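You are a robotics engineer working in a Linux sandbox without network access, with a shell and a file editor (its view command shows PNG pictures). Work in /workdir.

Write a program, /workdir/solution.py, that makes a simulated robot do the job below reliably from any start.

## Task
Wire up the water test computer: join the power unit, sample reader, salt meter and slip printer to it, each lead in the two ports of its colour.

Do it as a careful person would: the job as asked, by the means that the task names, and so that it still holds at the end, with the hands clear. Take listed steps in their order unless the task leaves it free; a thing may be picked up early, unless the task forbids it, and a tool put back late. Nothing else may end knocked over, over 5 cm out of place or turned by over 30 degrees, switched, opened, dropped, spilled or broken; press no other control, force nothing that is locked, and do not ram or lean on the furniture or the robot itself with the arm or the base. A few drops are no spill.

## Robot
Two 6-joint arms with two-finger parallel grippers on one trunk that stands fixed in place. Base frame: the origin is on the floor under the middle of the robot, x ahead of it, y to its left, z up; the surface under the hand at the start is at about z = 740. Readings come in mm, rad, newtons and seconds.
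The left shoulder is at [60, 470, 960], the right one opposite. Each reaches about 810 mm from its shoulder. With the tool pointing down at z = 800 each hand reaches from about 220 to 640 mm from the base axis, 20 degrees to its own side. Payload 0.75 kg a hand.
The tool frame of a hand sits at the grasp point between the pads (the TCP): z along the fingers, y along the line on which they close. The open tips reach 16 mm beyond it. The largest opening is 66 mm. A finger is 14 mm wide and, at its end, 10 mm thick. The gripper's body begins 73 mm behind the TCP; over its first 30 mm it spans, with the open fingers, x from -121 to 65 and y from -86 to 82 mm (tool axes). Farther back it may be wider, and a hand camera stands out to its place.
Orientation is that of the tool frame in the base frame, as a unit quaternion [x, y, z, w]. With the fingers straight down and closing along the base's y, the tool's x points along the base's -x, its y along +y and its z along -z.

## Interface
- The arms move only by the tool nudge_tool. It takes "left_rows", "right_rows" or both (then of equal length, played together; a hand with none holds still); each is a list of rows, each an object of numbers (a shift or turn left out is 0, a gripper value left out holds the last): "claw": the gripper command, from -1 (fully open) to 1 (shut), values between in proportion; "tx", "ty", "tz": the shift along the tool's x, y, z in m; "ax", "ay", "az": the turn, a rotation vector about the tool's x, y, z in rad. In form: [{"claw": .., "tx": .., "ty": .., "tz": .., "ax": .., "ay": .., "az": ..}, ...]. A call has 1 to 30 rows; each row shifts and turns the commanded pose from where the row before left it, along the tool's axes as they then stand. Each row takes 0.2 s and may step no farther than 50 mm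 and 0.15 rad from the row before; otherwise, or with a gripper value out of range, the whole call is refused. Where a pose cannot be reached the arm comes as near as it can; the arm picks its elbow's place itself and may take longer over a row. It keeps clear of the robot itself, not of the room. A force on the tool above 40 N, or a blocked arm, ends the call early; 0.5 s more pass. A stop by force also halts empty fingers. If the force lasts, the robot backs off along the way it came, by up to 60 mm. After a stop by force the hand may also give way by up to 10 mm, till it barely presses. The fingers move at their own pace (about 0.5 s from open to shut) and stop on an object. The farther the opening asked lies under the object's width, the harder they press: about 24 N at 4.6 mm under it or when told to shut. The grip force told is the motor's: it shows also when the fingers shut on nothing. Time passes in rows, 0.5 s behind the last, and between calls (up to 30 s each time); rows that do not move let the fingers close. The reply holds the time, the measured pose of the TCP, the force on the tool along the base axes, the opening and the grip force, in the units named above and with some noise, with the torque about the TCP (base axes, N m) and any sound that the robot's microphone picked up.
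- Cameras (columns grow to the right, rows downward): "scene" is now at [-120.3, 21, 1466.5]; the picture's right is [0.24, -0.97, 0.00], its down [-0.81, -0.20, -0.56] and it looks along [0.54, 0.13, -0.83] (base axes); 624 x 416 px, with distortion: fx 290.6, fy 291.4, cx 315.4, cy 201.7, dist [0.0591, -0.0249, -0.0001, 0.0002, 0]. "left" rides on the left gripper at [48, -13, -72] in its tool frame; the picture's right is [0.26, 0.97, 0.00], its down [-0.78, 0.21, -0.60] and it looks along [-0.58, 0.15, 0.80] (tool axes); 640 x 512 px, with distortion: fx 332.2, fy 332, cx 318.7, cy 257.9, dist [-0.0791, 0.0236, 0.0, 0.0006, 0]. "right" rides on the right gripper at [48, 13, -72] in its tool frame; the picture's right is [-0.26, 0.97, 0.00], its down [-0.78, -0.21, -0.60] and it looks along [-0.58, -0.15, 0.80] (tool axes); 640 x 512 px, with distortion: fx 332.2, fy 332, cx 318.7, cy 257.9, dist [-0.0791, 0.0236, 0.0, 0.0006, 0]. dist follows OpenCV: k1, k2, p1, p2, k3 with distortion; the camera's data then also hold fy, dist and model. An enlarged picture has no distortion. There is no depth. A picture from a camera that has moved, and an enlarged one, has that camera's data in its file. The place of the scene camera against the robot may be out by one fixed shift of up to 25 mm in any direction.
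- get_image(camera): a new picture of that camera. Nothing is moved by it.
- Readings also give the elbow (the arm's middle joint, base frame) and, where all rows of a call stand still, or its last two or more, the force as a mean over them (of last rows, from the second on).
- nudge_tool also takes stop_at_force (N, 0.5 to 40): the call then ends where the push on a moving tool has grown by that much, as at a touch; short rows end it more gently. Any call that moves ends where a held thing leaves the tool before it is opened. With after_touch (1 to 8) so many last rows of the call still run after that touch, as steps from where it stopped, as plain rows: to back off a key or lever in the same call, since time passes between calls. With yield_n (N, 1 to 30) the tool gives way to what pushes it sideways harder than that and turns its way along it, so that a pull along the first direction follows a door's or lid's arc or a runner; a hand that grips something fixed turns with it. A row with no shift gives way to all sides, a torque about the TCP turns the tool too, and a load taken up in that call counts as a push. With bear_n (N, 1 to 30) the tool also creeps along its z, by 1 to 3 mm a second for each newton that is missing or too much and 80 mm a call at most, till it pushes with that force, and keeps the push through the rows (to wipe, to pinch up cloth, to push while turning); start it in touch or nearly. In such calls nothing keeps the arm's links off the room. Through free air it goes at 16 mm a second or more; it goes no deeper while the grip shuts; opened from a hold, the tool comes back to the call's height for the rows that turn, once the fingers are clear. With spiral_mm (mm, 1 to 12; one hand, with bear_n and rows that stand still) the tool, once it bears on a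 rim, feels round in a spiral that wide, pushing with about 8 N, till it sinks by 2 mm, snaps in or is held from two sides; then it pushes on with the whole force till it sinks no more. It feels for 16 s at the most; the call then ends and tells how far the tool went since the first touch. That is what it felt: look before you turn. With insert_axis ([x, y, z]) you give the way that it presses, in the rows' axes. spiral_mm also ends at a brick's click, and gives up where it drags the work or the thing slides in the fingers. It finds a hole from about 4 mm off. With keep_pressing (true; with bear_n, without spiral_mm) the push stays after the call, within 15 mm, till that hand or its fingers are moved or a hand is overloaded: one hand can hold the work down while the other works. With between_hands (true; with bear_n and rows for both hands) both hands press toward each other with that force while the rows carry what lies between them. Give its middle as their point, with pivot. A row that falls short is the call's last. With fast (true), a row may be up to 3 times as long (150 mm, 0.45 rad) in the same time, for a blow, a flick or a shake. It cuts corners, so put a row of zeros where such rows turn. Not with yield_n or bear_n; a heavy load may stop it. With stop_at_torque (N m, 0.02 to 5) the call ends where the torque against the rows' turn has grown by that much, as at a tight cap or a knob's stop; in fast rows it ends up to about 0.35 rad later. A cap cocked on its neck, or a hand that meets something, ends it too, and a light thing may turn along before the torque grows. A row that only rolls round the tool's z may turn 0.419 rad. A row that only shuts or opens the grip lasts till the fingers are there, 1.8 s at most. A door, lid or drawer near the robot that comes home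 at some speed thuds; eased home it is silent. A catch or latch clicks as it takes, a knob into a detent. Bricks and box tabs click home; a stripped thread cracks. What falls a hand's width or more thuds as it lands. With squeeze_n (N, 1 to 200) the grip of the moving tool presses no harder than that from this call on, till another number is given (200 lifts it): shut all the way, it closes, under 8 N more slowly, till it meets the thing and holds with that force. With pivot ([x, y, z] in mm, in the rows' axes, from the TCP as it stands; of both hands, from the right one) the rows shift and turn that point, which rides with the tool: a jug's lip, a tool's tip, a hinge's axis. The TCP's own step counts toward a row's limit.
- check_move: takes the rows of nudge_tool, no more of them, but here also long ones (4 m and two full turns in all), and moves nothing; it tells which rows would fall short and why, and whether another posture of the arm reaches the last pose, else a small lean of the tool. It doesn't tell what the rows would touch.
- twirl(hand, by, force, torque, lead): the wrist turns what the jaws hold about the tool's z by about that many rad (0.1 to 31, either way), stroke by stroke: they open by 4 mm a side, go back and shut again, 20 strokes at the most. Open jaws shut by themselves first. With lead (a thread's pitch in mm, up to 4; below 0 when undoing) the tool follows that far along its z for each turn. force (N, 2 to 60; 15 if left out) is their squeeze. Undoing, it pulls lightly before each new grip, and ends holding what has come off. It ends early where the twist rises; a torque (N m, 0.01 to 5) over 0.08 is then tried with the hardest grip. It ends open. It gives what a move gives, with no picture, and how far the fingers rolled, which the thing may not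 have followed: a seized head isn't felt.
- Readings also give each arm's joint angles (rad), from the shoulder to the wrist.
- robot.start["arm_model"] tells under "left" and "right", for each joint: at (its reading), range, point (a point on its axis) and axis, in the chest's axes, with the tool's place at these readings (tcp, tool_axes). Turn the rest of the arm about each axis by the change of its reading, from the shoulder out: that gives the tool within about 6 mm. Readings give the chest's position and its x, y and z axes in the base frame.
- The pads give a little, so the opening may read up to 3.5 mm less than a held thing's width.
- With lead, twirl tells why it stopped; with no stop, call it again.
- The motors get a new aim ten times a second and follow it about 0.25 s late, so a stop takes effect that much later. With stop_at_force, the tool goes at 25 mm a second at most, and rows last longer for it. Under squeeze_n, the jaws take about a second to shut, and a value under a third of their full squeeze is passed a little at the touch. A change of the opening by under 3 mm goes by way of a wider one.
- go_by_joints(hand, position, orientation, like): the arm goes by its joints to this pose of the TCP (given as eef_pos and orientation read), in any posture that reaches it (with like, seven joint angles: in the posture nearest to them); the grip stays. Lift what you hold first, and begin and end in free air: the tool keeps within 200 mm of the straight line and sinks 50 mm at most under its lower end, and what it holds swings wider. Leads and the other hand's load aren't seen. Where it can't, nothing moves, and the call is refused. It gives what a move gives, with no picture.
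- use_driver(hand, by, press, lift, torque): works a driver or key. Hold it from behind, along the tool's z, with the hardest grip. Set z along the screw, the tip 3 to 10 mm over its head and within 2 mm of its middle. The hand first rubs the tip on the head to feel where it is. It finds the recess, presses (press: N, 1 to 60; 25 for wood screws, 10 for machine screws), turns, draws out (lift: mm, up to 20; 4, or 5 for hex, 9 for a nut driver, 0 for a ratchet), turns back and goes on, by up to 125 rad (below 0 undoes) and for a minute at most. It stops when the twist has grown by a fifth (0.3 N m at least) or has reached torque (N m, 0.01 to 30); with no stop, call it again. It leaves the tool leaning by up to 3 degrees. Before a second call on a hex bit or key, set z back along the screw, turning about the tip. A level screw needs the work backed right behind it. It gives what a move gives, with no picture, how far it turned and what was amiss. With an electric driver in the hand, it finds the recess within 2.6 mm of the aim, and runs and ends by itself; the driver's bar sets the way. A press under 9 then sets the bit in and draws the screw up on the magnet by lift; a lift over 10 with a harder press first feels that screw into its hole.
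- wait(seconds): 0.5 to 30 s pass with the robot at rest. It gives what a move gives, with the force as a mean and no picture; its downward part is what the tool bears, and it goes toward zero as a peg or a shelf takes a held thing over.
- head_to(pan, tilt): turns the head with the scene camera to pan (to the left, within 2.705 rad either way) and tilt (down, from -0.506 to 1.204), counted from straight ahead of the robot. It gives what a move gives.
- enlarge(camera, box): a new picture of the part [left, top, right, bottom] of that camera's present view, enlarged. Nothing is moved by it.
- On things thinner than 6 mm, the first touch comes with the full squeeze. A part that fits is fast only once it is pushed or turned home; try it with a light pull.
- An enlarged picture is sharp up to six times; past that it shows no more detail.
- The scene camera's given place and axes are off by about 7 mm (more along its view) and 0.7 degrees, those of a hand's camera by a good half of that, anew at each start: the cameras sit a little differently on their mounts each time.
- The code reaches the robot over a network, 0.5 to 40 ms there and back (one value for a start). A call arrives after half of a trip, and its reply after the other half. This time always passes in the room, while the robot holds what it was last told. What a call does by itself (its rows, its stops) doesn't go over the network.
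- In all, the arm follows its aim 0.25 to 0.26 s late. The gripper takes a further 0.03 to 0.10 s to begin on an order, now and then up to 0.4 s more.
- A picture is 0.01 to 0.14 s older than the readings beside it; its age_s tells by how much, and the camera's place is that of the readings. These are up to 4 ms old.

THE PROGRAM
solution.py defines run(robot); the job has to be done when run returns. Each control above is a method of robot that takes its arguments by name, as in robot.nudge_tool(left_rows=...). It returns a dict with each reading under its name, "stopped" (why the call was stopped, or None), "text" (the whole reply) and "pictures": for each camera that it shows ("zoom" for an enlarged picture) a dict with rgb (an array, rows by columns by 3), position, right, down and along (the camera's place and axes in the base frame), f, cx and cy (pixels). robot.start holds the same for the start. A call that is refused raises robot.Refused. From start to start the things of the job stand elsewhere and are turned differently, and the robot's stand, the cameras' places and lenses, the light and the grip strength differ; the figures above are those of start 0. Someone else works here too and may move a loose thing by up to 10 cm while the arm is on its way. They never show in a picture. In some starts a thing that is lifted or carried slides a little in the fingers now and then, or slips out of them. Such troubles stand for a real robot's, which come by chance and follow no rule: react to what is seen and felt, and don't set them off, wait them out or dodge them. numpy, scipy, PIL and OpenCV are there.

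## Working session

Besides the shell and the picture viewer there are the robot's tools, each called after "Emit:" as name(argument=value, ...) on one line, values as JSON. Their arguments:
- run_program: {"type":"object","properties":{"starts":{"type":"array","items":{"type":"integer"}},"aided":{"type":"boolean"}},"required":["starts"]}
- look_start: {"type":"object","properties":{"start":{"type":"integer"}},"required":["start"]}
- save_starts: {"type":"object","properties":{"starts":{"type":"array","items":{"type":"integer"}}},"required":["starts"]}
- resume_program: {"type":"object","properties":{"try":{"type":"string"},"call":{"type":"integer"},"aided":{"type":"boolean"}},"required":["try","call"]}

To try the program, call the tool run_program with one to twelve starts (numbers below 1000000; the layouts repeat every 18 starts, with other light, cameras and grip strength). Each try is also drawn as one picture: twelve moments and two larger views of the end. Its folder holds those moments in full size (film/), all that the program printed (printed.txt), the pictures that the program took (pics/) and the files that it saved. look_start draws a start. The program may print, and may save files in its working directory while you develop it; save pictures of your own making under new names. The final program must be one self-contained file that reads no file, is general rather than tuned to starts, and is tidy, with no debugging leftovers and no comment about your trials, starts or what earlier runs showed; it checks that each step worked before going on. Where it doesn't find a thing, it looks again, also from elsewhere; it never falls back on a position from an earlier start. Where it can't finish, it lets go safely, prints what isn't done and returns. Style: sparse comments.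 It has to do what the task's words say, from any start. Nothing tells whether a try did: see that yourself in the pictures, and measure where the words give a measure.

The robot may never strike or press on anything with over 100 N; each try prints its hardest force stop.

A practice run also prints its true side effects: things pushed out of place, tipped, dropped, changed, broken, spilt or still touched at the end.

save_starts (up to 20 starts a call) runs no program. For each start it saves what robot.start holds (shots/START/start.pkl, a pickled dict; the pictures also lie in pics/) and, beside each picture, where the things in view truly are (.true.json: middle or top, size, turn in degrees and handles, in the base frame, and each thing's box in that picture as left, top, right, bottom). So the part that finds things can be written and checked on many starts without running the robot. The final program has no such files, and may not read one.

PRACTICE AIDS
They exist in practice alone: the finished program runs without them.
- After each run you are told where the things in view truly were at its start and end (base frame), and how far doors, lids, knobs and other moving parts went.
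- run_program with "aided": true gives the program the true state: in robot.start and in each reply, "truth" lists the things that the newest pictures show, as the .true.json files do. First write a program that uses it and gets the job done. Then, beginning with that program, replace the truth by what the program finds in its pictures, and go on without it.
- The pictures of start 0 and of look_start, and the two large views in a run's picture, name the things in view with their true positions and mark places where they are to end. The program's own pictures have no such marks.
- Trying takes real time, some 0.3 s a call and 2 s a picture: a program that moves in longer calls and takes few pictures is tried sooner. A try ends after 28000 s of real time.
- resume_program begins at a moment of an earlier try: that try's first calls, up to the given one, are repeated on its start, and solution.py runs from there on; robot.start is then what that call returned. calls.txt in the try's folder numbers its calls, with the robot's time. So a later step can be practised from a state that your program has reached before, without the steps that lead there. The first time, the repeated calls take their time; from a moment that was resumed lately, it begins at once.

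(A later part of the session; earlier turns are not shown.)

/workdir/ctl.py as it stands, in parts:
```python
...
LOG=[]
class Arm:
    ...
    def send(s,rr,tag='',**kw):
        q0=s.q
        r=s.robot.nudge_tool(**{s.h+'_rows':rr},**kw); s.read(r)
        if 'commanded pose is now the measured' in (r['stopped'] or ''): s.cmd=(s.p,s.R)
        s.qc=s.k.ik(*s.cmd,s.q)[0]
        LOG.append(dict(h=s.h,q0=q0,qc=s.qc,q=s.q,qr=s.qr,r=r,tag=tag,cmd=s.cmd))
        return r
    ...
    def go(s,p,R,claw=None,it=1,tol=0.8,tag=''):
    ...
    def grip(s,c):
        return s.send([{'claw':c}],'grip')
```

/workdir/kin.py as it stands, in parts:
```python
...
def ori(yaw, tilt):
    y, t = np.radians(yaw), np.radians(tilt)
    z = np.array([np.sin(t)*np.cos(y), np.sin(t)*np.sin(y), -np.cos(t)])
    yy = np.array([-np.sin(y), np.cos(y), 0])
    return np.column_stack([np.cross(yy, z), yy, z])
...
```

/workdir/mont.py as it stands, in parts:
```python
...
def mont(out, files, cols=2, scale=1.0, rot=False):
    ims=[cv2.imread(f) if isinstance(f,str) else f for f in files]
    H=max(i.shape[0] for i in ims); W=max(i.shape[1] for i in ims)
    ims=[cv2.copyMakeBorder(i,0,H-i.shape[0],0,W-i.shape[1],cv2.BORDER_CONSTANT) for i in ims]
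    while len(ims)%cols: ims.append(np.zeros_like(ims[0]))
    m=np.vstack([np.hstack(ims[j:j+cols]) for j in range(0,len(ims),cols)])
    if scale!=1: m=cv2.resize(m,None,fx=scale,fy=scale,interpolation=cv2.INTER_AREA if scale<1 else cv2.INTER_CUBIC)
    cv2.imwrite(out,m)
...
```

Emit:
run_program(starts=[0], aided=true)

```text
start 0: the program ran to its end; ended at 68 s after 74 calls; force stops 5, the hardest at 65 N; side effects: none; picture: runs/005_start0/film.png
truly, at the start (base frame, mm): blue lead middle [258.0, 400.0, 743.0]; blue plug middle [399.0, 420.0, 747.0], turned -115.0 degrees; blue plug middle [335.0, 280.0, 747.0], turned -115.0 degrees; black lead middle [325.0, 88.0, 743.0]; black plug middle [395.0, 211.0, 747.0], turned -60.0 degrees; black plug middle [469.0, 77.0, 747.0], turned -66.0 degrees; yellow lead middle [286.0, 43.0, 744.0]; yellow plug middle [386.0, 149.0, 747.0], turned -75.0 degrees; yellow plug middle [424.0, -1.0, 747.0], turned -76.0 degrees; red lead middle [306.0, -227.0, 743.0]; red plug middle [431.0, -154.0, 747.0], turned -92.0 degrees; red plug middle [426.0, -308.0, 747.0], turned -92.0 degrees; sample reader middle [578.0, 295.0, 791.0], turned -90.0 degrees; salt meter middle [605.0, -172.0, 780.0], turned -90.0 degrees; test computer middle [605.0, 50.0, 877.0], turned -90.0 degrees
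truly, at the end (base frame, mm): blue lead middle [258.0, 400.0, 743.0]; blue plug middle [399.0, 420.0, 747.0], turned -115.0 degrees; blue plug middle [335.0, 280.0, 747.0], turned -115.0 degrees; black lead middle [325.0, 88.0, 743.0]; black plug middle [395.0, 211.0, 747.0], turned -60.0 degrees; black plug middle [469.0, 77.0, 747.0], turned -66.0 degrees; yellow lead middle [286.0, 43.0, 744.0]; yellow plug middle [386.0, 149.0, 747.0], turned -75.0 degrees; yellow plug middle [424.0, -1.0, 747.0], turned -76.0 degrees; red lead middle [306.0, -227.0, 743.0]; red plug middle [431.0, -154.0, 747.0], turned -92.0 degrees; red plug middle [426.0, -308.0, 747.0], turned -92.0 degrees; salt meter middle [605.0, -172.0, 780.0], turned -90.0 degrees; slip printer middle [601.0, -317.0, 805.0], turned -87.0 degrees; test computer middle [605.0, 50.0, 877.0], turned -90.0 degrees; sample reader middle [578.0, 295.0, 791.0], turned -90.0 degrees
 4.3 -26.2  -6.    0.5   7.7  10.7] F [-2.   1.4 -7.7] None
 0 err [ 0.8  1.1 -1. ] [ 0.2 -0.3 -0.3] dq [ 0.1 -0.4 -0.7  6.9  2.8  3.9] off [-2.9 15.6 -9.7 12.9  6.8  9.9] F [-16.6  10.    1.3] None
 0 err [ 3.1 -2.2 14.9] [-0.3 -0.7  0.8] dq [  0.8  28.    3.   -2.8 -12.  -18.6] off [ -1.3  44.   12.   10.1 -16.  -24.6] F [-3.8  2.1 19.5] None
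 1 err [ 4.2 -2.7 12.1] [ 0.2 -1.8  1.2] dq [ -3.8  31.4  -6.8   8.8  11.5 -29. ] off [ -5.5  75.4   5.2   2.8  -4.5 -53.6] F [-15.2   5.7  32. ] None
 0 err [-1.8  3.1 -7. ] [0.3 0.7 0.2] dq [  4.2  -7.3 -14.6  -1.7   7.9   3.9] off [ -1.3 -23.3 -23.6   4.3  11.9   9.8] F [-2.6  1.6 -7. ] None
 0 err [-1.2  3.5 -5.1] [ 0.8  0.3 -0.3] dq [ 2.1 -6.7 -6.4  5.8 -0.5  4.6] off [  5.1 -22.7   2.6  -0.2  -4.6  -1.4] F [ 12.  -10.4  -4.1] None
 0 err [-4.7  2.3 -3.3] [ 0.3 -0.1 -0.5] dq [ -5.1   3.4 -20.8   5.6  14.7   0.3] off [ -0.   19.4 -11.8  11.6  10.7  -5.7] F [ 1.9 -1.3  5.6] None
 1 err [-3.2  1.9 -3. ] [ 0.4  0.4 -0.3] dq [-1.6 -1.6 -8.3 -0.7 -0.1  3.5] off [ -4.6  17.8 -20.1  10.9  10.6  -0.8] F [-11.4   9.9   2. ] None
 0 err [ 3.6  0.9 -0.2] [ 0.  -0.7  0.3] dq [ 2.9 -2.   1.2 13.3  9.4 -9.8] off [ -0.7 -18.  -18.9   7.3  13.4  -3.8] F [ 0.   0.5 -7.6] None
 0 err [-0.8  1.5  2.4] [0.2 0.1 0.1] dq [-1.8  0.7  5.9 -4.9 -6.3 -2.5] off [ 1.2 16.7 -3.1  1.1 -2.3  3.5] F [-19.9 -13.4   0.3] None
 0 err [ 4.5  5.2 15.3] [ 0.4 -1.6 -0.8] dq [ -4.2  22.9  15.1   0.1  -4.  -22.9] off [ -7.2  38.9  24.1  -5.9  -8.  -28.9] F [12.2 10.5 18.8] None
 1 err [ 4.9  4.7 14.3] [ 0.5 -2.  -0.5] dq [ -4.5  28.    3.4   5.1   6.8 -14.4] off [-11.6  55.5  28.    0.9  -1.4 -43.3] F [14.9 11.4 27.5] None
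 0 err [ -1.3  -2.1 -11.1] [-0.3  0.7 -0.6] dq [  3.9   0.4 -42.1  -1.3  28.4   1.8] off [0. 0. 0. 0. 0. 0.] F [17.3 11.4 -1.3] stopped in row 3 (right hand): the force on the tool passed its limit at 40 N (the readings are from after the stop); the commanded pose is now the measured one
 0 err [-0.3 -1.2 -0.5] [-0.7 -0.3  0.5] dq [-3.   0.7 -1.3 16.2 -1.8 -3.3] off [ -0.  -15.3   7.7  10.2  -5.8  -9.3] F [13.6  9.7 -4.3] None
 0 err [-0.4 -0.   6.3] [ 0.4 -0.4  0.3] dq [ 0.3 17.4 -8.5 -3.3  0.   8.6] off [-2.7 33.4 -0.9  6.9 -4.  -0.7] F [0.4 0.4 5.2] None
 1 err [ 1.  -0.6 -1.1] [-0.2 -0.1  0.2] dq [ 0.8 -3.4  2.4  5.2  0.4  0.9] off [-1.3 30.1 -6.6 -0.8 -2.5  6.9] F [-11.8  -7.9   3.7] None
 0 err [-0.1 -1.4 -0.7] [-0.  -0.1 -0.1] dq [ 1.4  2.2 -6.8  1.5  6.   0.4] off [ -1.6 -13.8 -13.3  -4.5  10.    7.4] F [-1.1 -0.3 -8.7] None
```

```bash
cd /workdir; d=$(ls -d runs/* | tail -1); python3 -c "
import pickle; from mont import *
P=pickle.load(open('$d/P.pkl','rb'))
print([(i,p['tag'],p['h'],p['w']) for i,p in enumerate(P)])
mont('v/m.png',[p['pic']['rgb'][...,::-1] for p in P if p['tag'] not in('finger','fingerfull')],4,0.75)
mont('v/m2.png',[(255*(P[i]['pic']['rgb'][...,::-1]/255)**0.7).astype('uint8') for i in (0,2,4,6)],2,1)
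"
```

```text
[(0, 'finger', 'left', 66.0), (1, 'finger', 'left', 42.9), (2, 'finger', 'left', 20.0), (3, 'fingerfull', 'left', 20.0), (4, 'finger', 'right', 65.8), (5, 'finger', 'right', 42.9), (6, 'finger', 'right', 19.8), (7, 'fingerfull', 'right', 19.8), (8, 'blue', 'left', 65.2), (9, 'blue', 'left', 65.2), (10, 'black', 'left', 65.2), (11, 'black', 'left', 65.2), (12, 'yellow', 'left', 65.2), (13, 'yellow', 'left', 65.2), (14, 'red', 'right', 65.6), (15, 'red', 'right', 65.6)]
```

View /workdir/v/m.png

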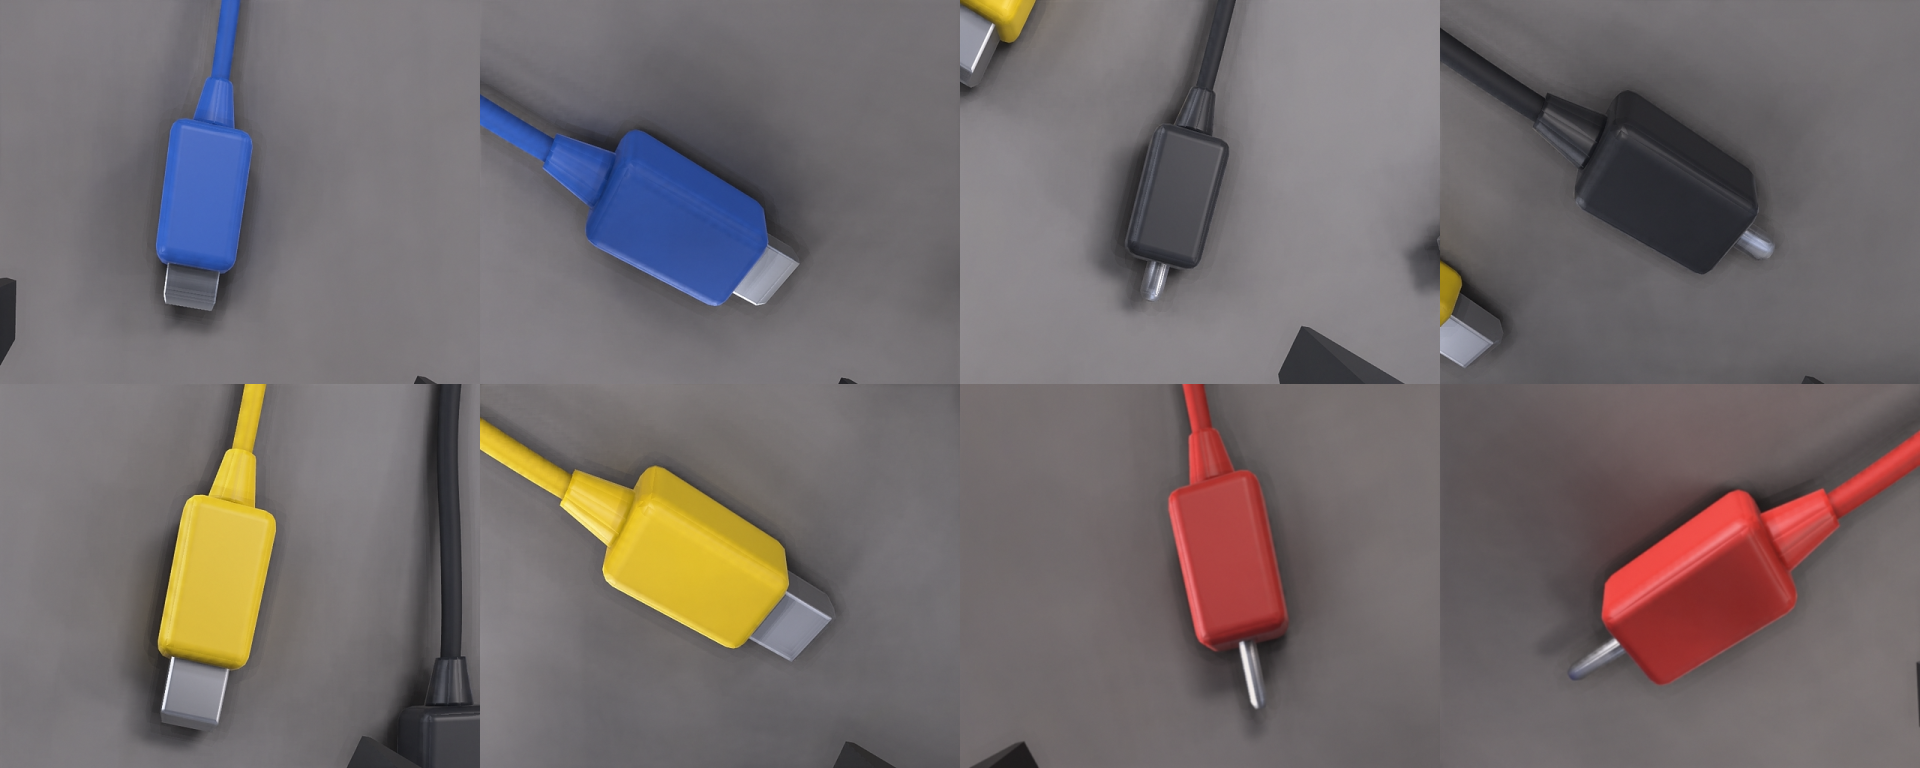

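View /workdir/v/m2.png

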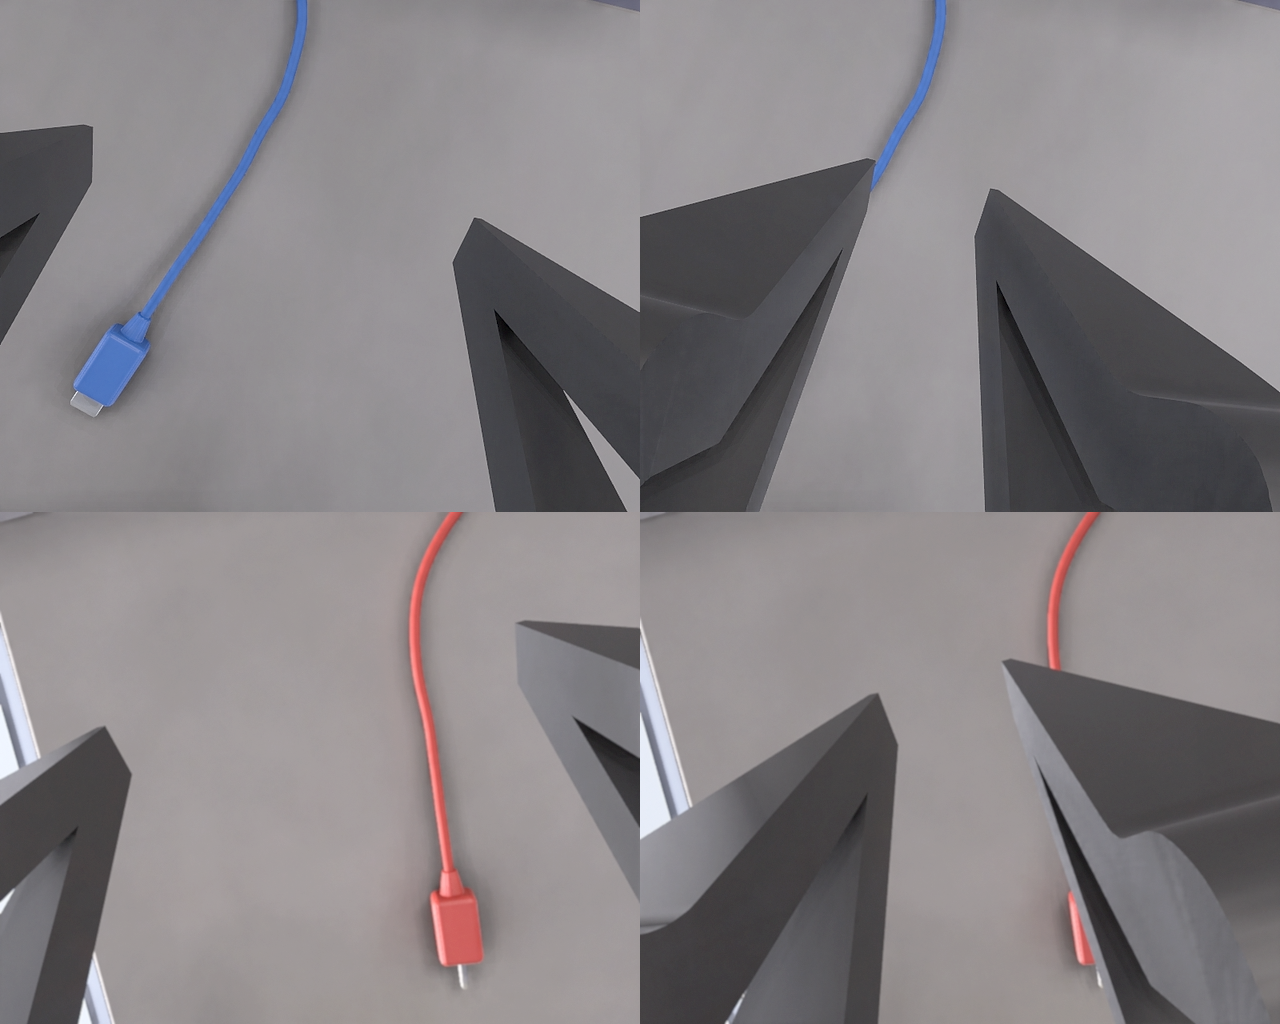

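View /workdir/runs/005_start0/film.png

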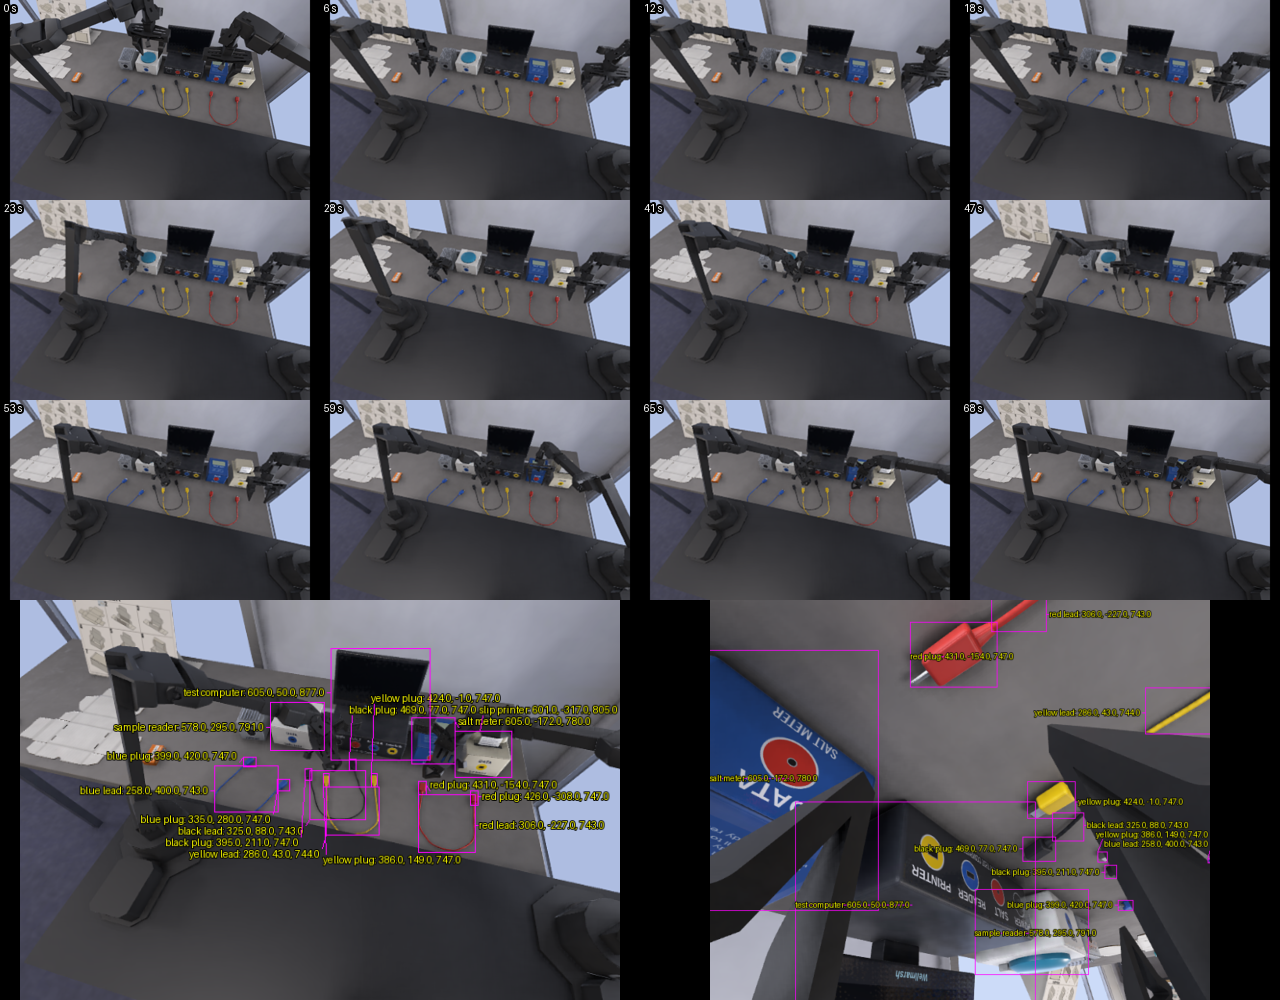

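```bash
cd /workdir; cat > an2.py <<'EOF'
from ctl import *
from scipy.optimize import least_squares
np.set_printoptions(precision=2)
for i in (0,1,2,3,10):
    s=pickle.load(open(f'shots/{i}/start.pkl','rb'))
    for h in ('left','right'):
        c=s['pictures'][h]; R=Rot.from_quat(s[h+'_orientation']).as_matrix()
        print(i,h,R.T@(c['position']-s[h+'_eef_pos']),R.T@c['along'],R.T@c['right'],c['f'],c['cx'],c['cy'],c['rgb'].shape,s[h+'_width'])
P=pickle.load(open('runs/005_start0/P.pkl','rb'))
def ray(e,uv):
    c=e['pic']; d=c['right']*(uv[0]-c['cx'])/c['f']+c['down']*(uv[1]-c['cy'])/c['f']+c['along']
    return e['R'].T@(c['position']-e['p']), e['R'].T@d/np.linalg.norm(d)
obs={'A2':[(0,-1,(84,125)),(0,1,(482,220)),(2,-1,(228,158)),(2,1,(359,191))],
'A':[(0,-1,(93,127)),(0,1,(474,218)),(2,-1,(236,160)),(2,1,(351,189))],
'B':[(0,-1,(92,183)),(0,1,(453,263)),(2,-1,(227,213)),(2,1,(335,236))],
'Ar':[(4,-1,(105,215)),(4,1,(515,112)),(6,-1,(238,181)),(6,1,(362,149))],
'Br':[(4,-1,(131,262)),(4,1,(518,171)),(6,-1,(258,232)),(6,1,(374,203))],
'win':[(0,-1,(39,213)),(0,1,(495,311)),(2,-1,(202,248)),(2,1,(357,282))]}
for k,o in obs.items():
    def res(x):
        out=[]
        for i,sg,uv in o:
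            c,d=ray(P[i],uv); X=np.array([x[0],x[1]+sg*(P[i]['w']/2+x[3]),x[2]])
            out+=list(np.cross(X-c,d))
        return out
    r=least_squares(res,[0,0,16,0]); print(k,r.x,np.abs(r.fun).max())
EOF
python3 an2.py
```

```text
0 left [ 48.84 -13.29 -70.85] [-0.58  0.15  0.8 ] [0.26 0.97 0.  ] 332.2 318.7 257.9 (512, 640, 3) 66.0
0 right [ 48.56  13.03 -71.31] [-0.58 -0.15  0.8 ] [-0.26  0.97  0.  ] 332.2 318.7 257.9 (512, 640, 3) 65.8
1 left [ 49.07 -13.73 -70.82] [-0.58  0.15  0.8 ] [0.26 0.97 0.  ] 332.2 318.7 257.9 (512, 640, 3) 66.1
1 right [ 48.47  13.34 -71.37] [-0.58 -0.15  0.8 ] [-0.26  0.97  0.  ] 332.2 318.7 257.9 (512, 640, 3) 66.3
2 left [ 48.83 -13.29 -71.14] [-0.58  0.15  0.8 ] [ 0.26  0.97 -0.  ] 332.2 318.7 257.9 (512, 640, 3) 66.1
2 right [ 48.02  13.36 -71.6 ] [-0.58 -0.15  0.8 ] [-0.26  0.97 -0.  ] 332.2 318.7 257.9 (512, 640, 3) 66.2
3 left [ 47.17 -13.35 -70.69] [-0.58  0.15  0.8 ] [ 0.26  0.97 -0.  ] 332.2 318.7 257.9 (512, 640, 3) 66.0
3 right [ 49.1   12.67 -71.08] [-0.58 -0.15  0.8 ] [-0.26  0.97 -0.  ] 332.2 318.7 257.9 (512, 640, 3) 66.0
10 left [ 47.75 -12.59 -71.14] [-0.58  0.15  0.8 ] [0.26 0.97 0.  ] 332.2 318.7 257.9 (512, 640, 3) 65.8
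10 right [ 48.85  12.48 -71.34] [-0.58 -0.15  0.8 ] [-0.26  0.97 -0.  ] 332.2 318.7 257.9 (512, 640, 3) 65.9
A2 [ 5.76 -6.45 16.42  1.33] 0.16312037073890906
A [ 5.62 -6.48 16.74 -0.02] 0.160791227160054
B [-4.08 -6.41 16.08 -0.22] 0.1734618772244545
Ar [11.58  0.46 10.28  0.17] 0.2168694763227279
Br [ 2.01  0.46 10.02  0.05] 0.2517303316641488
win [-0.55 -6.35 -1.28  1.86] 0.12995374897373324
```

```bash
cd /workdir; sed -i 's/^            print(f.{tag} {i} err/            if VERB[0]: print(f'"'"'{tag} {i} err/; s/^LOG=\[\]/LOG=[]; VERB=[0]/' ctl.py; grep -n VERB ctl.py | cut -c1-80
cat > solution.py <<'EOF'
import sys; sys.path.insert(0,'/workdir')
from ctl import *
def run(robot):
    L,Rr=Arm(robot,'left'),Arm(robot,'right')
    Rr.go([300,-470,1000],ori(0,0)); L.go([300,520,1000],ori(0,0))
    P=[]
    def pic(A,tag,box=None,**kw):
        r=robot.enlarge(camera=A.h,box=box)
        P.append(dict(tag=tag,h=A.h,pic=list(r['pictures'].values())[0],p=A.p,R=A.R,w=A.w,truth=r.get('truth'),**kw))
    robot.head_to(pan=0.03,tilt=0.95)
    r=robot.get_image(camera='scene'); T=r['truth']; P.append(dict(tag='scene',pic=r['pictures']['scene'],truth=T))
    for x in (110,240,370):
        r=robot.enlarge(camera='scene',box=[x,125,x+156,229+10]); P.append(dict(tag='tile',pic=r['pictures']['zoom'],truth=T))
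    for A,y in ((L,470),(Rr,-330)):
        A.go([300,y,920],ori(0,-15))
        for c in (-1,-0.3,0.45):
            A.grip(c); A.send([{}]); pic(A,'finger',[120,80,520,400])
        A.grip(-0.3)
    for A in (L,Rr):
        pl=[t for t in T if 'plug' in t['name'] and (t['centre'][1]>20)==(A is L) and t['centre'][0]>300]
        for t in pl:
            c=np.array(t['centre']); R=ori(t['yaw']+90,20)
            A.go(A.p*[1,1,0]+[0,0,840],A.R)
            A.go(c-R[:,2]*9+[0,0,70],R,claw=-0.3)
            A.go(c-R[:,2]*9+[0,0,30],R,it=2)
            pic(A,'plug',[160,30,480,286],t=t)
        for t in T:
            if 'plug' in t['name'] or 'lead' in t['name']: continue
            for col,off in {'test computer':[('black',90),('red',30),('blue',-30),('yellow',-90)],'power unit':[('black',0)],'sample reader':[('blue',0)],'salt meter':[('red',0)],'slip printer':[('yellow',0)]}[t['name']]:
                a=np.radians(t['yaw']+90); n=np.array([np.cos(a),np.sin(a),0]); s=np.array([-n[1],n[0],0])
                c=np.array(t['centre'])-75*n+off*s; c[2]=775
                if (c[1]>0)!=(A is L): continue
                R=ori(t['yaw']+90,20)
                A.go(c-n*70+[0,0,40],R,claw=0.45)
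                A.go(c-n*55+[0,0,8],R,it=3)
                pic(A,'port',[160,150,480,406],t=t,col=col,c=c)
        A.go(A.p*[1,1,0]+[-50,0,900],A.R); A.go([300,470 if A is L else -470,1000],ori(0,0))
    pickle.dump(LOG, open('log.pkl', 'wb')); pickle.dump(P, open('P.pkl', 'wb'))
    print([e['r']['stopped'] for e in LOG if e['r']['stopped']])
EOF
```

```text
17:LOG=[]; VERB=[0]
45:            if VERB[0]: print(f'{tag} {i} err',er,np.degrees(Rot.from_matrix(
```

Emit:
run_program(starts=[0,7,10,15], aided=true)

```text
start 0: the program crashed; ended at 46 s after 54 calls; force stops 0; side effects: none; picture: runs/006_start0/film.png
truly, at the start (base frame, mm): blue lead middle [258.0, 400.0, 743.0]; blue plug middle [399.0, 420.0, 747.0], turned -115.0 degrees; blue plug middle [335.0, 280.0, 747.0], turned -115.0 degrees; black lead middle [325.0, 88.0, 743.0]; black plug middle [395.0, 211.0, 747.0], turned -60.0 degrees; black plug middle [469.0, 77.0, 747.0], turned -66.0 degrees; yellow lead middle [286.0, 43.0, 744.0]; yellow plug middle [386.0, 149.0, 747.0], turned -75.0 degrees; yellow plug middle [424.0, -1.0, 747.0], turned -76.0 degrees; red lead middle [306.0, -227.0, 743.0]; red plug middle [431.0, -154.0, 747.0], turned -92.0 degrees; red plug middle [426.0, -308.0, 747.0], turned -92.0 degrees; sample reader middle [578.0, 295.0, 791.0], turned -90.0 degrees; salt meter middle [605.0, -172.0, 780.0], turned -90.0 degrees; test computer middle [605.0, 50.0, 877.0], turned -90.0 degrees
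truly, at the end (base frame, mm): blue lead middle [258.0, 400.0, 743.0]; blue plug middle [399.0, 420.0, 747.0], turned -115.0 degrees; blue plug middle [335.0, 280.0, 747.0], turned -115.0 degrees; black lead middle [325.0, 88.0, 743.0]; black plug middle [395.0, 211.0, 747.0], turned -60.0 degrees; black plug middle [469.0, 77.0, 747.0], turned -66.0 degrees; yellow lead middle [286.0, 43.0, 744.0]; yellow plug middle [386.0, 149.0, 747.0], turned -75.0 degrees; yellow plug middle [424.0, -1.0, 747.0], turned -76.0 degrees; red lead middle [306.0, -227.0, 743.0]; red plug middle [431.0, -154.0, 747.0], turned -92.0 degrees; red plug middle [426.0, -308.0, 747.0], turned -92.0 degrees; sample reader middle [578.0, 295.0, 791.0], turned -90.0 degrees; test computer middle [605.0, 50.0, 877.0], turned -90.0 degrees; slip printer middle [601.0, -317.0, 805.0], turned -87.0 degrees; salt meter middle [605.0, -172.0, 780.0], turned -90.0 degrees
Traceback (most recent call last):
  File "solution.py", line 29, in run
    for col,off in {'test computer':[('black',90),('red',30),('blue',-30),('yellow',-90)],'power unit':[('black',0)],'sample reader':[('blue',0)],'salt meter':[('red',0)],'slip printer':[('yellow',0)]}[t['name']]:
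                   ~~~~~~~~~~~~~~~~~~~~~~~~~~~~~~~~~~~~~~~~~~~~~~~~~~~~~~~~~~~~~~~~~~~~~~~~~~~~~~~~~~~~~~~~~~~~~~~~~~~~~~~~~~~~~~~~~~~~~~~~~~~~~~~~~~~~~~~~~~~~~~~~~~~~~~~~~~~~~~~~~~~~~~~~~~~~~~~~~~~~~~^^^^^^^^^^^
KeyError: 'reagent tablet box'

start 7: the program crashed; ended at 36 s after 43 calls; force stops 0; side effects: none; picture: runs/006_start7/film.png
truly, at the start (base frame, mm): blue lead middle [254.0, 195.0, 743.0]; blue plug middle [367.0, 282.0, 747.0], turned -85.0 degrees; blue plug middle [380.0, 129.0, 747.0], turned -85.0 degrees; black lead middle [173.0, 86.0, 744.0]; black plug middle [294.0, 154.0, 748.0], turned -96.0 degrees; black plug middle [291.0, -2.0, 747.0], turned -97.0 degrees; yellow lead middle [220.0, 39.0, 743.0]; yellow plug middle [364.0, 28.0, 747.0], turned -126.0 degrees; yellow plug middle [272.0, -95.0, 747.0], turned -127.0 degrees; red lead middle [118.0, -272.0, 739.0]; red plug middle [249.0, -212.0, 747.0], turned -97.0 degrees; red plug middle [230.0, -364.0, 747.0], turned -97.0 degrees; test computer middle [505.0, 0.0, 877.0], turned -90.0 degrees; sample reader middle [492.0, 248.0, 791.0], turned -87.0 degrees; salt meter middle [490.0, -231.0, 780.0], turned -95.0 degrees; power unit middle [493.0, 399.0, 783.0], turned -91.0 degrees
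truly, at the end (base frame, mm): blue lead middle [254.0, 195.0, 743.0]; blue plug middle [367.0, 282.0, 747.0], turned -85.0 degrees; blue plug middle [380.0, 129.0, 747.0], turned -85.0 degrees; black lead middle [173.0, 86.0, 744.0]; black plug middle [294.0, 154.0, 748.0], turned -96.0 degrees; black plug middle [291.0, -2.0, 747.0], turned -97.0 degrees; yellow lead middle [220.0, 39.0, 743.0]; yellow plug middle [364.0, 28.0, 747.0], turned -126.0 degrees; yellow plug middle [272.0, -95.0, 747.0], turned -127.0 degrees; red lead middle [118.0, -272.0, 739.0]; red plug middle [249.0, -212.0, 747.0], turned -97.0 degrees; red plug middle [230.0, -364.0, 747.0], turned -97.0 degrees; test computer middle [505.0, 0.0, 877.0], turned -90.0 degrees; slip printer middle [496.0, -382.0, 805.0], turned -93.0 degrees; salt meter middle [490.0, -231.0, 780.0], turned -95.0 degrees; sample reader middle [492.0, 248.0, 791.0], turned -87.0 degrees
Traceback (most recent call last):
  File "solution.py", line 29, in run
    for col,off in {'test computer':[('black',90),('red',30),('blue',-30),('yellow',-90)],'power unit':[('black',0)],'sample reader':[('blue',0)],'salt meter':[('red',0)],'slip printer':[('yellow',0)]}[t['name']]:
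                   ~~~~~~~~~~~~~~~~~~~~~~~~~~~~~~~~~~~~~~~~~~~~~~~~~~~~~~~~~~~~~~~~~~~~~~~~~~~~~~~~~~~~~~~~~~~~~~~~~~~~~~~~~~~~~~~~~~~~~~~~~~~~~~~~~~~~~~~~~~~~~~~~~~~~~~~~~~~~~~~~~~~~~~~~~~~~~~~~~~~~~~^^^^^^^^^^^
KeyError: 'reagent tablet box'

start 10: the program crashed; ended at 42 s after 49 calls; force stops 0; side effects: none; picture: runs/006_start10/film.png
truly, at the start (base frame, mm): blue lead middle [341.0, 361.0, 743.0]; blue plug middle [461.0, 439.0, 747.0], turned -90.0 degrees; blue plug middle [461.0, 285.0, 747.0], turned -90.0 degrees; black lead middle [325.0, 155.0, 743.0]; black plug middle [463.0, 191.0, 747.0], turned -108.0 degrees; black plug middle [417.0, 45.0, 747.0], turned -108.0 degrees; yellow lead middle [319.0, -125.0, 743.0]; yellow plug middle [427.0, -29.0, 747.0], turned -81.0 degrees; yellow plug middle [452.0, -181.0, 747.0], turned -81.0 degrees; red lead middle [269.0, -349.0, 743.0]; red plug middle [367.0, -242.0, 747.0], turned -75.0 degrees; red plug middle [407.0, -391.0, 747.0], turned -75.0 degrees; salt meter middle [590.0, -226.0, 780.0], turned -88.0 degrees; test computer middle [605.0, 1.0, 877.0], turned -90.0 degrees; slip printer middle [591.0, -373.0, 805.0], turned -95.0 degrees
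truly, at the end (base frame, mm): blue lead middle [341.0, 361.0, 743.0]; blue plug middle [461.0, 439.0, 747.0], turned -90.0 degrees; blue plug middle [461.0, 285.0, 747.0], turned -90.0 degrees; black lead middle [325.0, 155.0, 743.0]; black plug middle [463.0, 191.0, 747.0], turned -108.0 degrees; black plug middle [417.0, 45.0, 747.0], turned -108.0 degrees; yellow lead middle [319.0, -125.0, 743.0]; yellow plug middle [427.0, -29.0, 747.0], turned -81.0 degrees; yellow plug middle [452.0, -181.0, 747.0], turned -81.0 degrees; red lead middle [269.0, -349.0, 743.0]; red plug middle [367.0, -242.0, 747.0], turned -75.0 degrees; red plug middle [407.0, -391.0, 747.0], turned -75.0 degrees; test computer middle [605.0, 1.0, 877.0], turned -90.0 degrees; sample reader middle [598.0, 235.0, 791.0], turned -87.0 degrees; salt meter middle [590.0, -226.0, 780.0], turned -88.0 degrees; slip printer middle [591.0, -373.0, 805.0], turned -95.0 degrees
truly, parts that move: white mailer right inner wall turns from 90 (shut) to 0 (open) degrees: 0 at the start, 0 to 0 on the way, 0 at the end
Traceback (most recent call last):
  File "solution.py", line 29, in run
    for col,off in {'test computer':[('black',90),('red',30),('blue',-30),('yellow',-90)],'power unit':[('black',0)],'sample reader':[('blue',0)],'salt meter':[('red',0)],'slip printer':[('yellow',0)]}[t['name']]:
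                   ~~~~~~~~~~~~~~~~~~~~~~~~~~~~~~~~~~~~~~~~~~~~~~~~~~~~~~~~~~~~~~~~~~~~~~~~~~~~~~~~~~~~~~~~~~~~~~~~~~~~~~~~~~~~~~~~~~~~~~~~~~~~~~~~~~~~~~~~~~~~~~~~~~~~~~~~~~~~~~~~~~~~~~~~~~~~~~~~~~~~~~^^^^^^^^^^^
KeyError: 'reagent tablet box'

start 15: the program crashed; ended at 46 s after 54 calls; force stops 0; side effects: none; picture: runs/006_start15/film.png
truly, at the start (base frame, mm): blue lead middle [248.0, 426.0, 742.0]; blue plug middle [376.0, 490.0, 747.0], turned -96.0 degrees; blue plug middle [360.0, 337.0, 747.0], turned -96.0 degrees; black lead middle [336.0, 28.0, 743.0]; black plug middle [414.0, 151.0, 747.0], turned -66.0 degrees; black plug middle [475.0, 10.0, 747.0], turned -67.0 degrees; yellow lead middle [285.0, 17.0, 744.0]; yellow plug middle [422.0, 68.0, 747.0], turned -100.0 degrees; yellow plug middle [390.0, -77.0, 747.0], turned -99.0 degrees; red lead middle [332.0, -165.0, 743.0]; red plug middle [468.0, -116.0, 747.0], turned -102.0 degrees; red plug middle [436.0, -266.0, 747.0], turned -102.0 degrees; sample reader middle [600.0, 328.0, 791.0], turned -93.0 degrees; test computer middle [597.0, 96.0, 877.0], turned -90.0 degrees; salt meter middle [605.0, -122.0, 780.0], turned -90.0 degrees
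truly, at the end (base frame, mm): blue lead middle [248.0, 426.0, 742.0]; blue plug middle [376.0, 490.0, 747.0], turned -96.0 degrees; blue plug middle [360.0, 337.0, 747.0], turned -96.0 degrees; black lead middle [336.0, 28.0, 743.0]; black plug middle [414.0, 151.0, 747.0], turned -66.0 degrees; black plug middle [475.0, 10.0, 747.0], turned -67.0 degrees; yellow lead middle [285.0, 17.0, 744.0]; yellow plug middle [422.0, 68.0, 747.0], turned -100.0 degrees; yellow plug middle [390.0, -77.0, 747.0], turned -99.0 degrees; red lead middle [332.0, -165.0, 743.0]; red plug middle [468.0, -116.0, 747.0], turned -102.0 degrees; red plug middle [436.0, -266.0, 747.0], turned -102.0 degrees; power unit middle [588.0, 478.0, 783.0], turned -87.0 degrees; sample reader middle [600.0, 328.0, 791.0], turned -93.0 degrees; slip printer middle [598.0, -278.0, 805.0], turned -96.0 degrees; reagent tablet box middle [350.0, 790.0, 748.0], turned 7.0 degrees
Traceback (most recent call last):
  File "solution.py", line 29, in run
    for col,off in {'test computer':[('black',90),('red',30),('blue',-30),('yellow',-90)],'power unit':[('black',0)],'sample reader':[('blue',0)],'salt meter':[('red',0)],'slip printer':[('yellow',0)]}[t['name']]:
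                   ~~~~~~~~~~~~~~~~~~~~~~~~~~~~~~~~~~~~~~~~~~~~~~~~~~~~~~~~~~~~~~~~~~~~~~~~~~~~~~~~~~~~~~~~~~~~~~~~~~~~~~~~~~~~~~~~~~~~~~~~~~~~~~~~~~~~~~~~~~~~~~~~~~~~~~~~~~~~~~~~~~~~~~~~~~~~~~~~~~~~~~^^^^^^^^^^^
KeyError: 'reagent tablet box'
```

```bash
cd /workdir; ls runs; d=$(ls -d runs/*start10 | tail -1); python3 -c "
import pickle; from mont import *
P=pickle.load(open('$d/P.pkl','rb'))
mont('v/m.png',[p['pic']['rgb'][...,::-1] for p in P if p['tag'] in('scene','tile')]+[p['pic']['rgb'][...,::-1] for p in P if p['tag'] in('port',)],4,0.7)
"
```

```text
002_start0
003_start0
004_start0
005_start0
006_start0
006_start10
006_start15
006_start7Traceback (most recent call last):
  File "<string>", line 3, in <module>
    P=pickle.load(open('runs/006_start10/P.pkl','rb'))
                  ~~~~^^^^^^^^^^^^^^^^^^^^^^^^^^^^^^^
FileNotFoundError: [Errno 2] No such file or directory: 'runs/006_start10/P.pkl'
```

View /workdir/v/m.png

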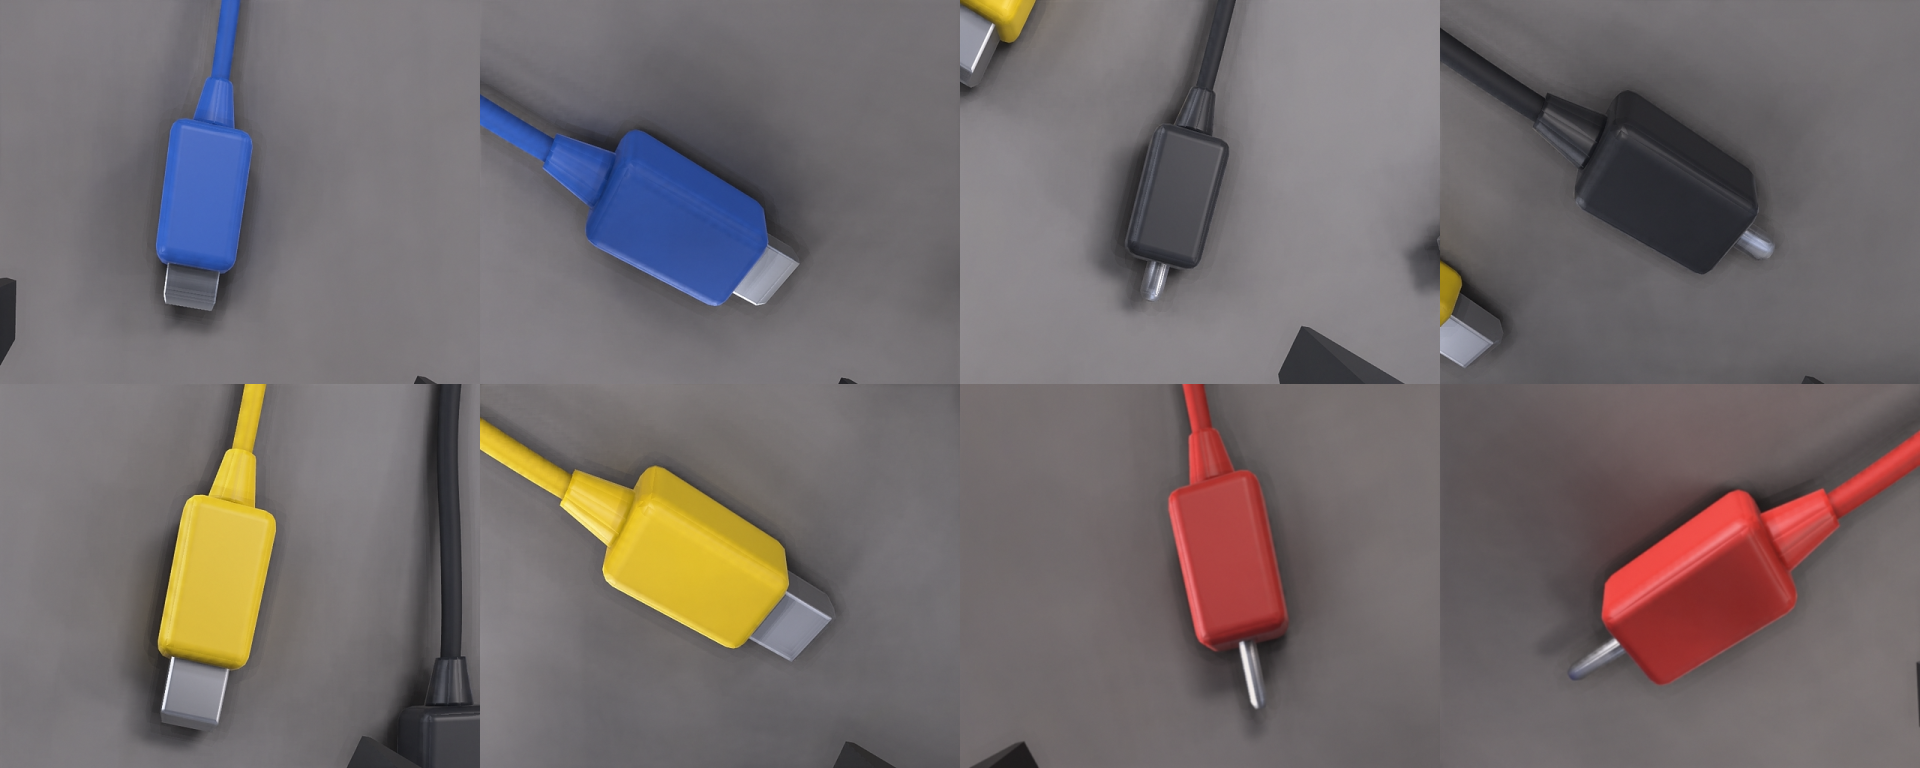

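```bash
cd /workdir; sed -i "s/\[t\['name'\]\]:/.get(t['name'],[]):/" solution.py; rm -rf runs/006*
```

```text
(no output)
```

Emit:
run_program(starts=[0,10,15], aided=true)

```text
start 0: the program ran to its end; ended at 81 s after 88 calls; force stops 0; side effects: none; picture: runs/007_start0/film.png
truly, at the start (base frame, mm): blue lead middle [258.0, 400.0, 743.0]; blue plug middle [399.0, 420.0, 747.0], turned -115.0 degrees; blue plug middle [335.0, 280.0, 747.0], turned -115.0 degrees; black lead middle [325.0, 88.0, 743.0]; black plug middle [395.0, 211.0, 747.0], turned -60.0 degrees; black plug middle [469.0, 77.0, 747.0], turned -66.0 degrees; yellow lead middle [286.0, 43.0, 744.0]; yellow plug middle [386.0, 149.0, 747.0], turned -75.0 degrees; yellow plug middle [424.0, -1.0, 747.0], turned -76.0 degrees; red lead middle [306.0, -227.0, 743.0]; red plug middle [431.0, -154.0, 747.0], turned -92.0 degrees; red plug middle [426.0, -308.0, 747.0], turned -92.0 degrees; sample reader middle [578.0, 295.0, 791.0], turned -90.0 degrees; salt meter middle [605.0, -172.0, 780.0], turned -90.0 degrees; test computer middle [605.0, 50.0, 877.0], turned -90.0 degrees
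truly, at the end (base frame, mm): blue lead middle [258.0, 400.0, 743.0]; blue plug middle [399.0, 420.0, 747.0], turned -115.0 degrees; blue plug middle [335.0, 280.0, 747.0], turned -115.0 degrees; black lead middle [325.0, 88.0, 743.0]; black plug middle [395.0, 211.0, 747.0], turned -60.0 degrees; black plug middle [469.0, 77.0, 747.0], turned -66.0 degrees; yellow lead middle [286.0, 43.0, 744.0]; yellow plug middle [386.0, 149.0, 747.0], turned -75.0 degrees; yellow plug middle [424.0, -1.0, 747.0], turned -76.0 degrees; red lead middle [306.0, -227.0, 743.0]; red plug middle [431.0, -154.0, 747.0], turned -92.0 degrees; red plug middle [426.0, -308.0, 747.0], turned -92.0 degrees; power unit middle [575.0, 454.0, 783.0], turned -83.0 degrees; reagent tablet box middle [350.0, 740.0, 748.0], turned 7.0 degrees; sample reader middle [578.0, 295.0, 791.0], turned -90.0 degrees; slip printer middle [601.0, -317.0, 805.0], turned -87.0 degrees
[]

start 10: the program ran to its end; ended at 77 s after 83 calls; force stops 0; side effects: none; picture: runs/007_start10/film.png
truly, at the start (base frame, mm): blue lead middle [341.0, 361.0, 743.0]; blue plug middle [461.0, 439.0, 747.0], turned -90.0 degrees; blue plug middle [461.0, 285.0, 747.0], turned -90.0 degrees; black lead middle [325.0, 155.0, 743.0]; black plug middle [463.0, 191.0, 747.0], turned -108.0 degrees; black plug middle [417.0, 45.0, 747.0], turned -108.0 degrees; yellow lead middle [319.0, -125.0, 743.0]; yellow plug middle [427.0, -29.0, 747.0], turned -81.0 degrees; yellow plug middle [452.0, -181.0, 747.0], turned -81.0 degrees; red lead middle [269.0, -349.0, 743.0]; red plug middle [367.0, -242.0, 747.0], turned -75.0 degrees; red plug middle [407.0, -391.0, 747.0], turned -75.0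 degrees; salt meter middle [590.0, -226.0, 780.0], turned -88.0 degrees; test computer middle [605.0, 1.0, 877.0], turned -90.0 degrees; slip printer middle [591.0, -373.0, 805.0], turned -95.0 degrees
truly, at the end (base frame, mm): blue lead middle [341.0, 361.0, 743.0]; blue plug middle [461.0, 439.0, 747.0], turned -90.0 degrees; blue plug middle [461.0, 285.0, 747.0], turned -90.0 degrees; black lead middle [325.0, 155.0, 743.0]; black plug middle [463.0, 191.0, 747.0], turned -108.0 degrees; black plug middle [417.0, 45.0, 747.0], turned -108.0 degrees; yellow lead middle [319.0, -125.0, 743.0]; yellow plug middle [427.0, -29.0, 747.0], turned -81.0 degrees; yellow plug middle [452.0, -181.0, 747.0], turned -81.0 degrees; red lead middle [269.0, -349.0, 743.0]; red plug middle [367.0, -242.0, 747.0], turned -75.0 degrees; red plug middle [407.0, -391.0, 747.0], turned -75.0 degrees; reagent tablet box middle [350.0, 690.0, 748.0], turned 7.0 degrees; power unit middle [585.0, 392.0, 783.0], turned -89.0 degrees; slip printer middle [591.0, -373.0, 805.0], turned -95.0 degrees; white mailer right inner wall middle [369.0, 808.0, 741.0], turned to 0.0 degrees (shut 90.0, open 0.0)
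truly, parts that move: white mailer right inner wall turns from 90 (shut) to 0 (open) degrees: 0 at the start, 0 to 0 on the way, 0 at the end
[]

start 15: the program ran to its end; ended at 80 s after 88 calls; force stops 0; side effects: none; picture: runs/007_start15/film.png
truly, at the start (base frame, mm): blue lead middle [248.0, 426.0, 742.0]; blue plug middle [376.0, 490.0, 747.0], turned -96.0 degrees; blue plug middle [360.0, 337.0, 747.0], turned -96.0 degrees; black lead middle [336.0, 28.0, 743.0]; black plug middle [414.0, 151.0, 747.0], turned -66.0 degrees; black plug middle [475.0, 10.0, 747.0], turned -67.0 degrees; yellow lead middle [285.0, 17.0, 744.0]; yellow plug middle [422.0, 68.0, 747.0], turned -100.0 degrees; yellow plug middle [390.0, -77.0, 747.0], turned -99.0 degrees; red lead middle [332.0, -165.0, 743.0]; red plug middle [468.0, -116.0, 747.0], turned -102.0 degrees; red plug middle [436.0, -266.0, 747.0], turned -102.0 degrees; sample reader middle [600.0, 328.0, 791.0], turned -93.0 degrees; test computer middle [597.0, 96.0, 877.0], turned -90.0 degrees; salt meter middle [605.0, -122.0, 780.0], turned -90.0 degrees
truly, at the end (base frame, mm): blue lead middle [248.0, 426.0, 742.0]; blue plug middle [376.0, 490.0, 747.0], turned -96.0 degrees; blue plug middle [360.0, 337.0, 747.0], turned -96.0 degrees; black lead middle [336.0, 28.0, 743.0]; black plug middle [414.0, 151.0, 747.0], turned -66.0 degrees; black plug middle [475.0, 10.0, 747.0], turned -67.0 degrees; yellow lead middle [285.0, 17.0, 744.0]; yellow plug middle [422.0, 69.0, 747.0], turned -100.0 degrees; yellow plug middle [390.0, -77.0, 747.0], turned -99.0 degrees; red lead middle [332.0, -165.0, 743.0]; red plug middle [468.0, -116.0, 747.0], turned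 -102.0 degrees; red plug middle [436.0, -266.0, 747.0], turned -102.0 degrees; power unit middle [588.0, 478.0, 783.0], turned -87.0 degrees; sample reader middle [600.0, 328.0, 791.0], turned -93.0 degrees; slip printer middle [598.0, -278.0, 805.0], turned -96.0 degrees; reagent tablet box middle [350.0, 790.0, 748.0], turned 7.0 degrees
[]
```

```bash
cd /workdir; ls runs; rm v/m.png; d=$(ls -d runs/*start10 | tail -1); python3 -c "
import pickle; from mont import *
P=pickle.load(open('$d/P.pkl','rb'))
mont('v/m.png',[p['pic']['rgb'][...,::-1] for p in P if p['tag'] in('scene','tile')]+[p['pic']['rgb'][...,::-1] for p in P if p['tag'] in('port',)],4,0.7)
"
```

```text
002_start0
003_start0
004_start0
005_start0
007_start0
007_start10
007_start15
```

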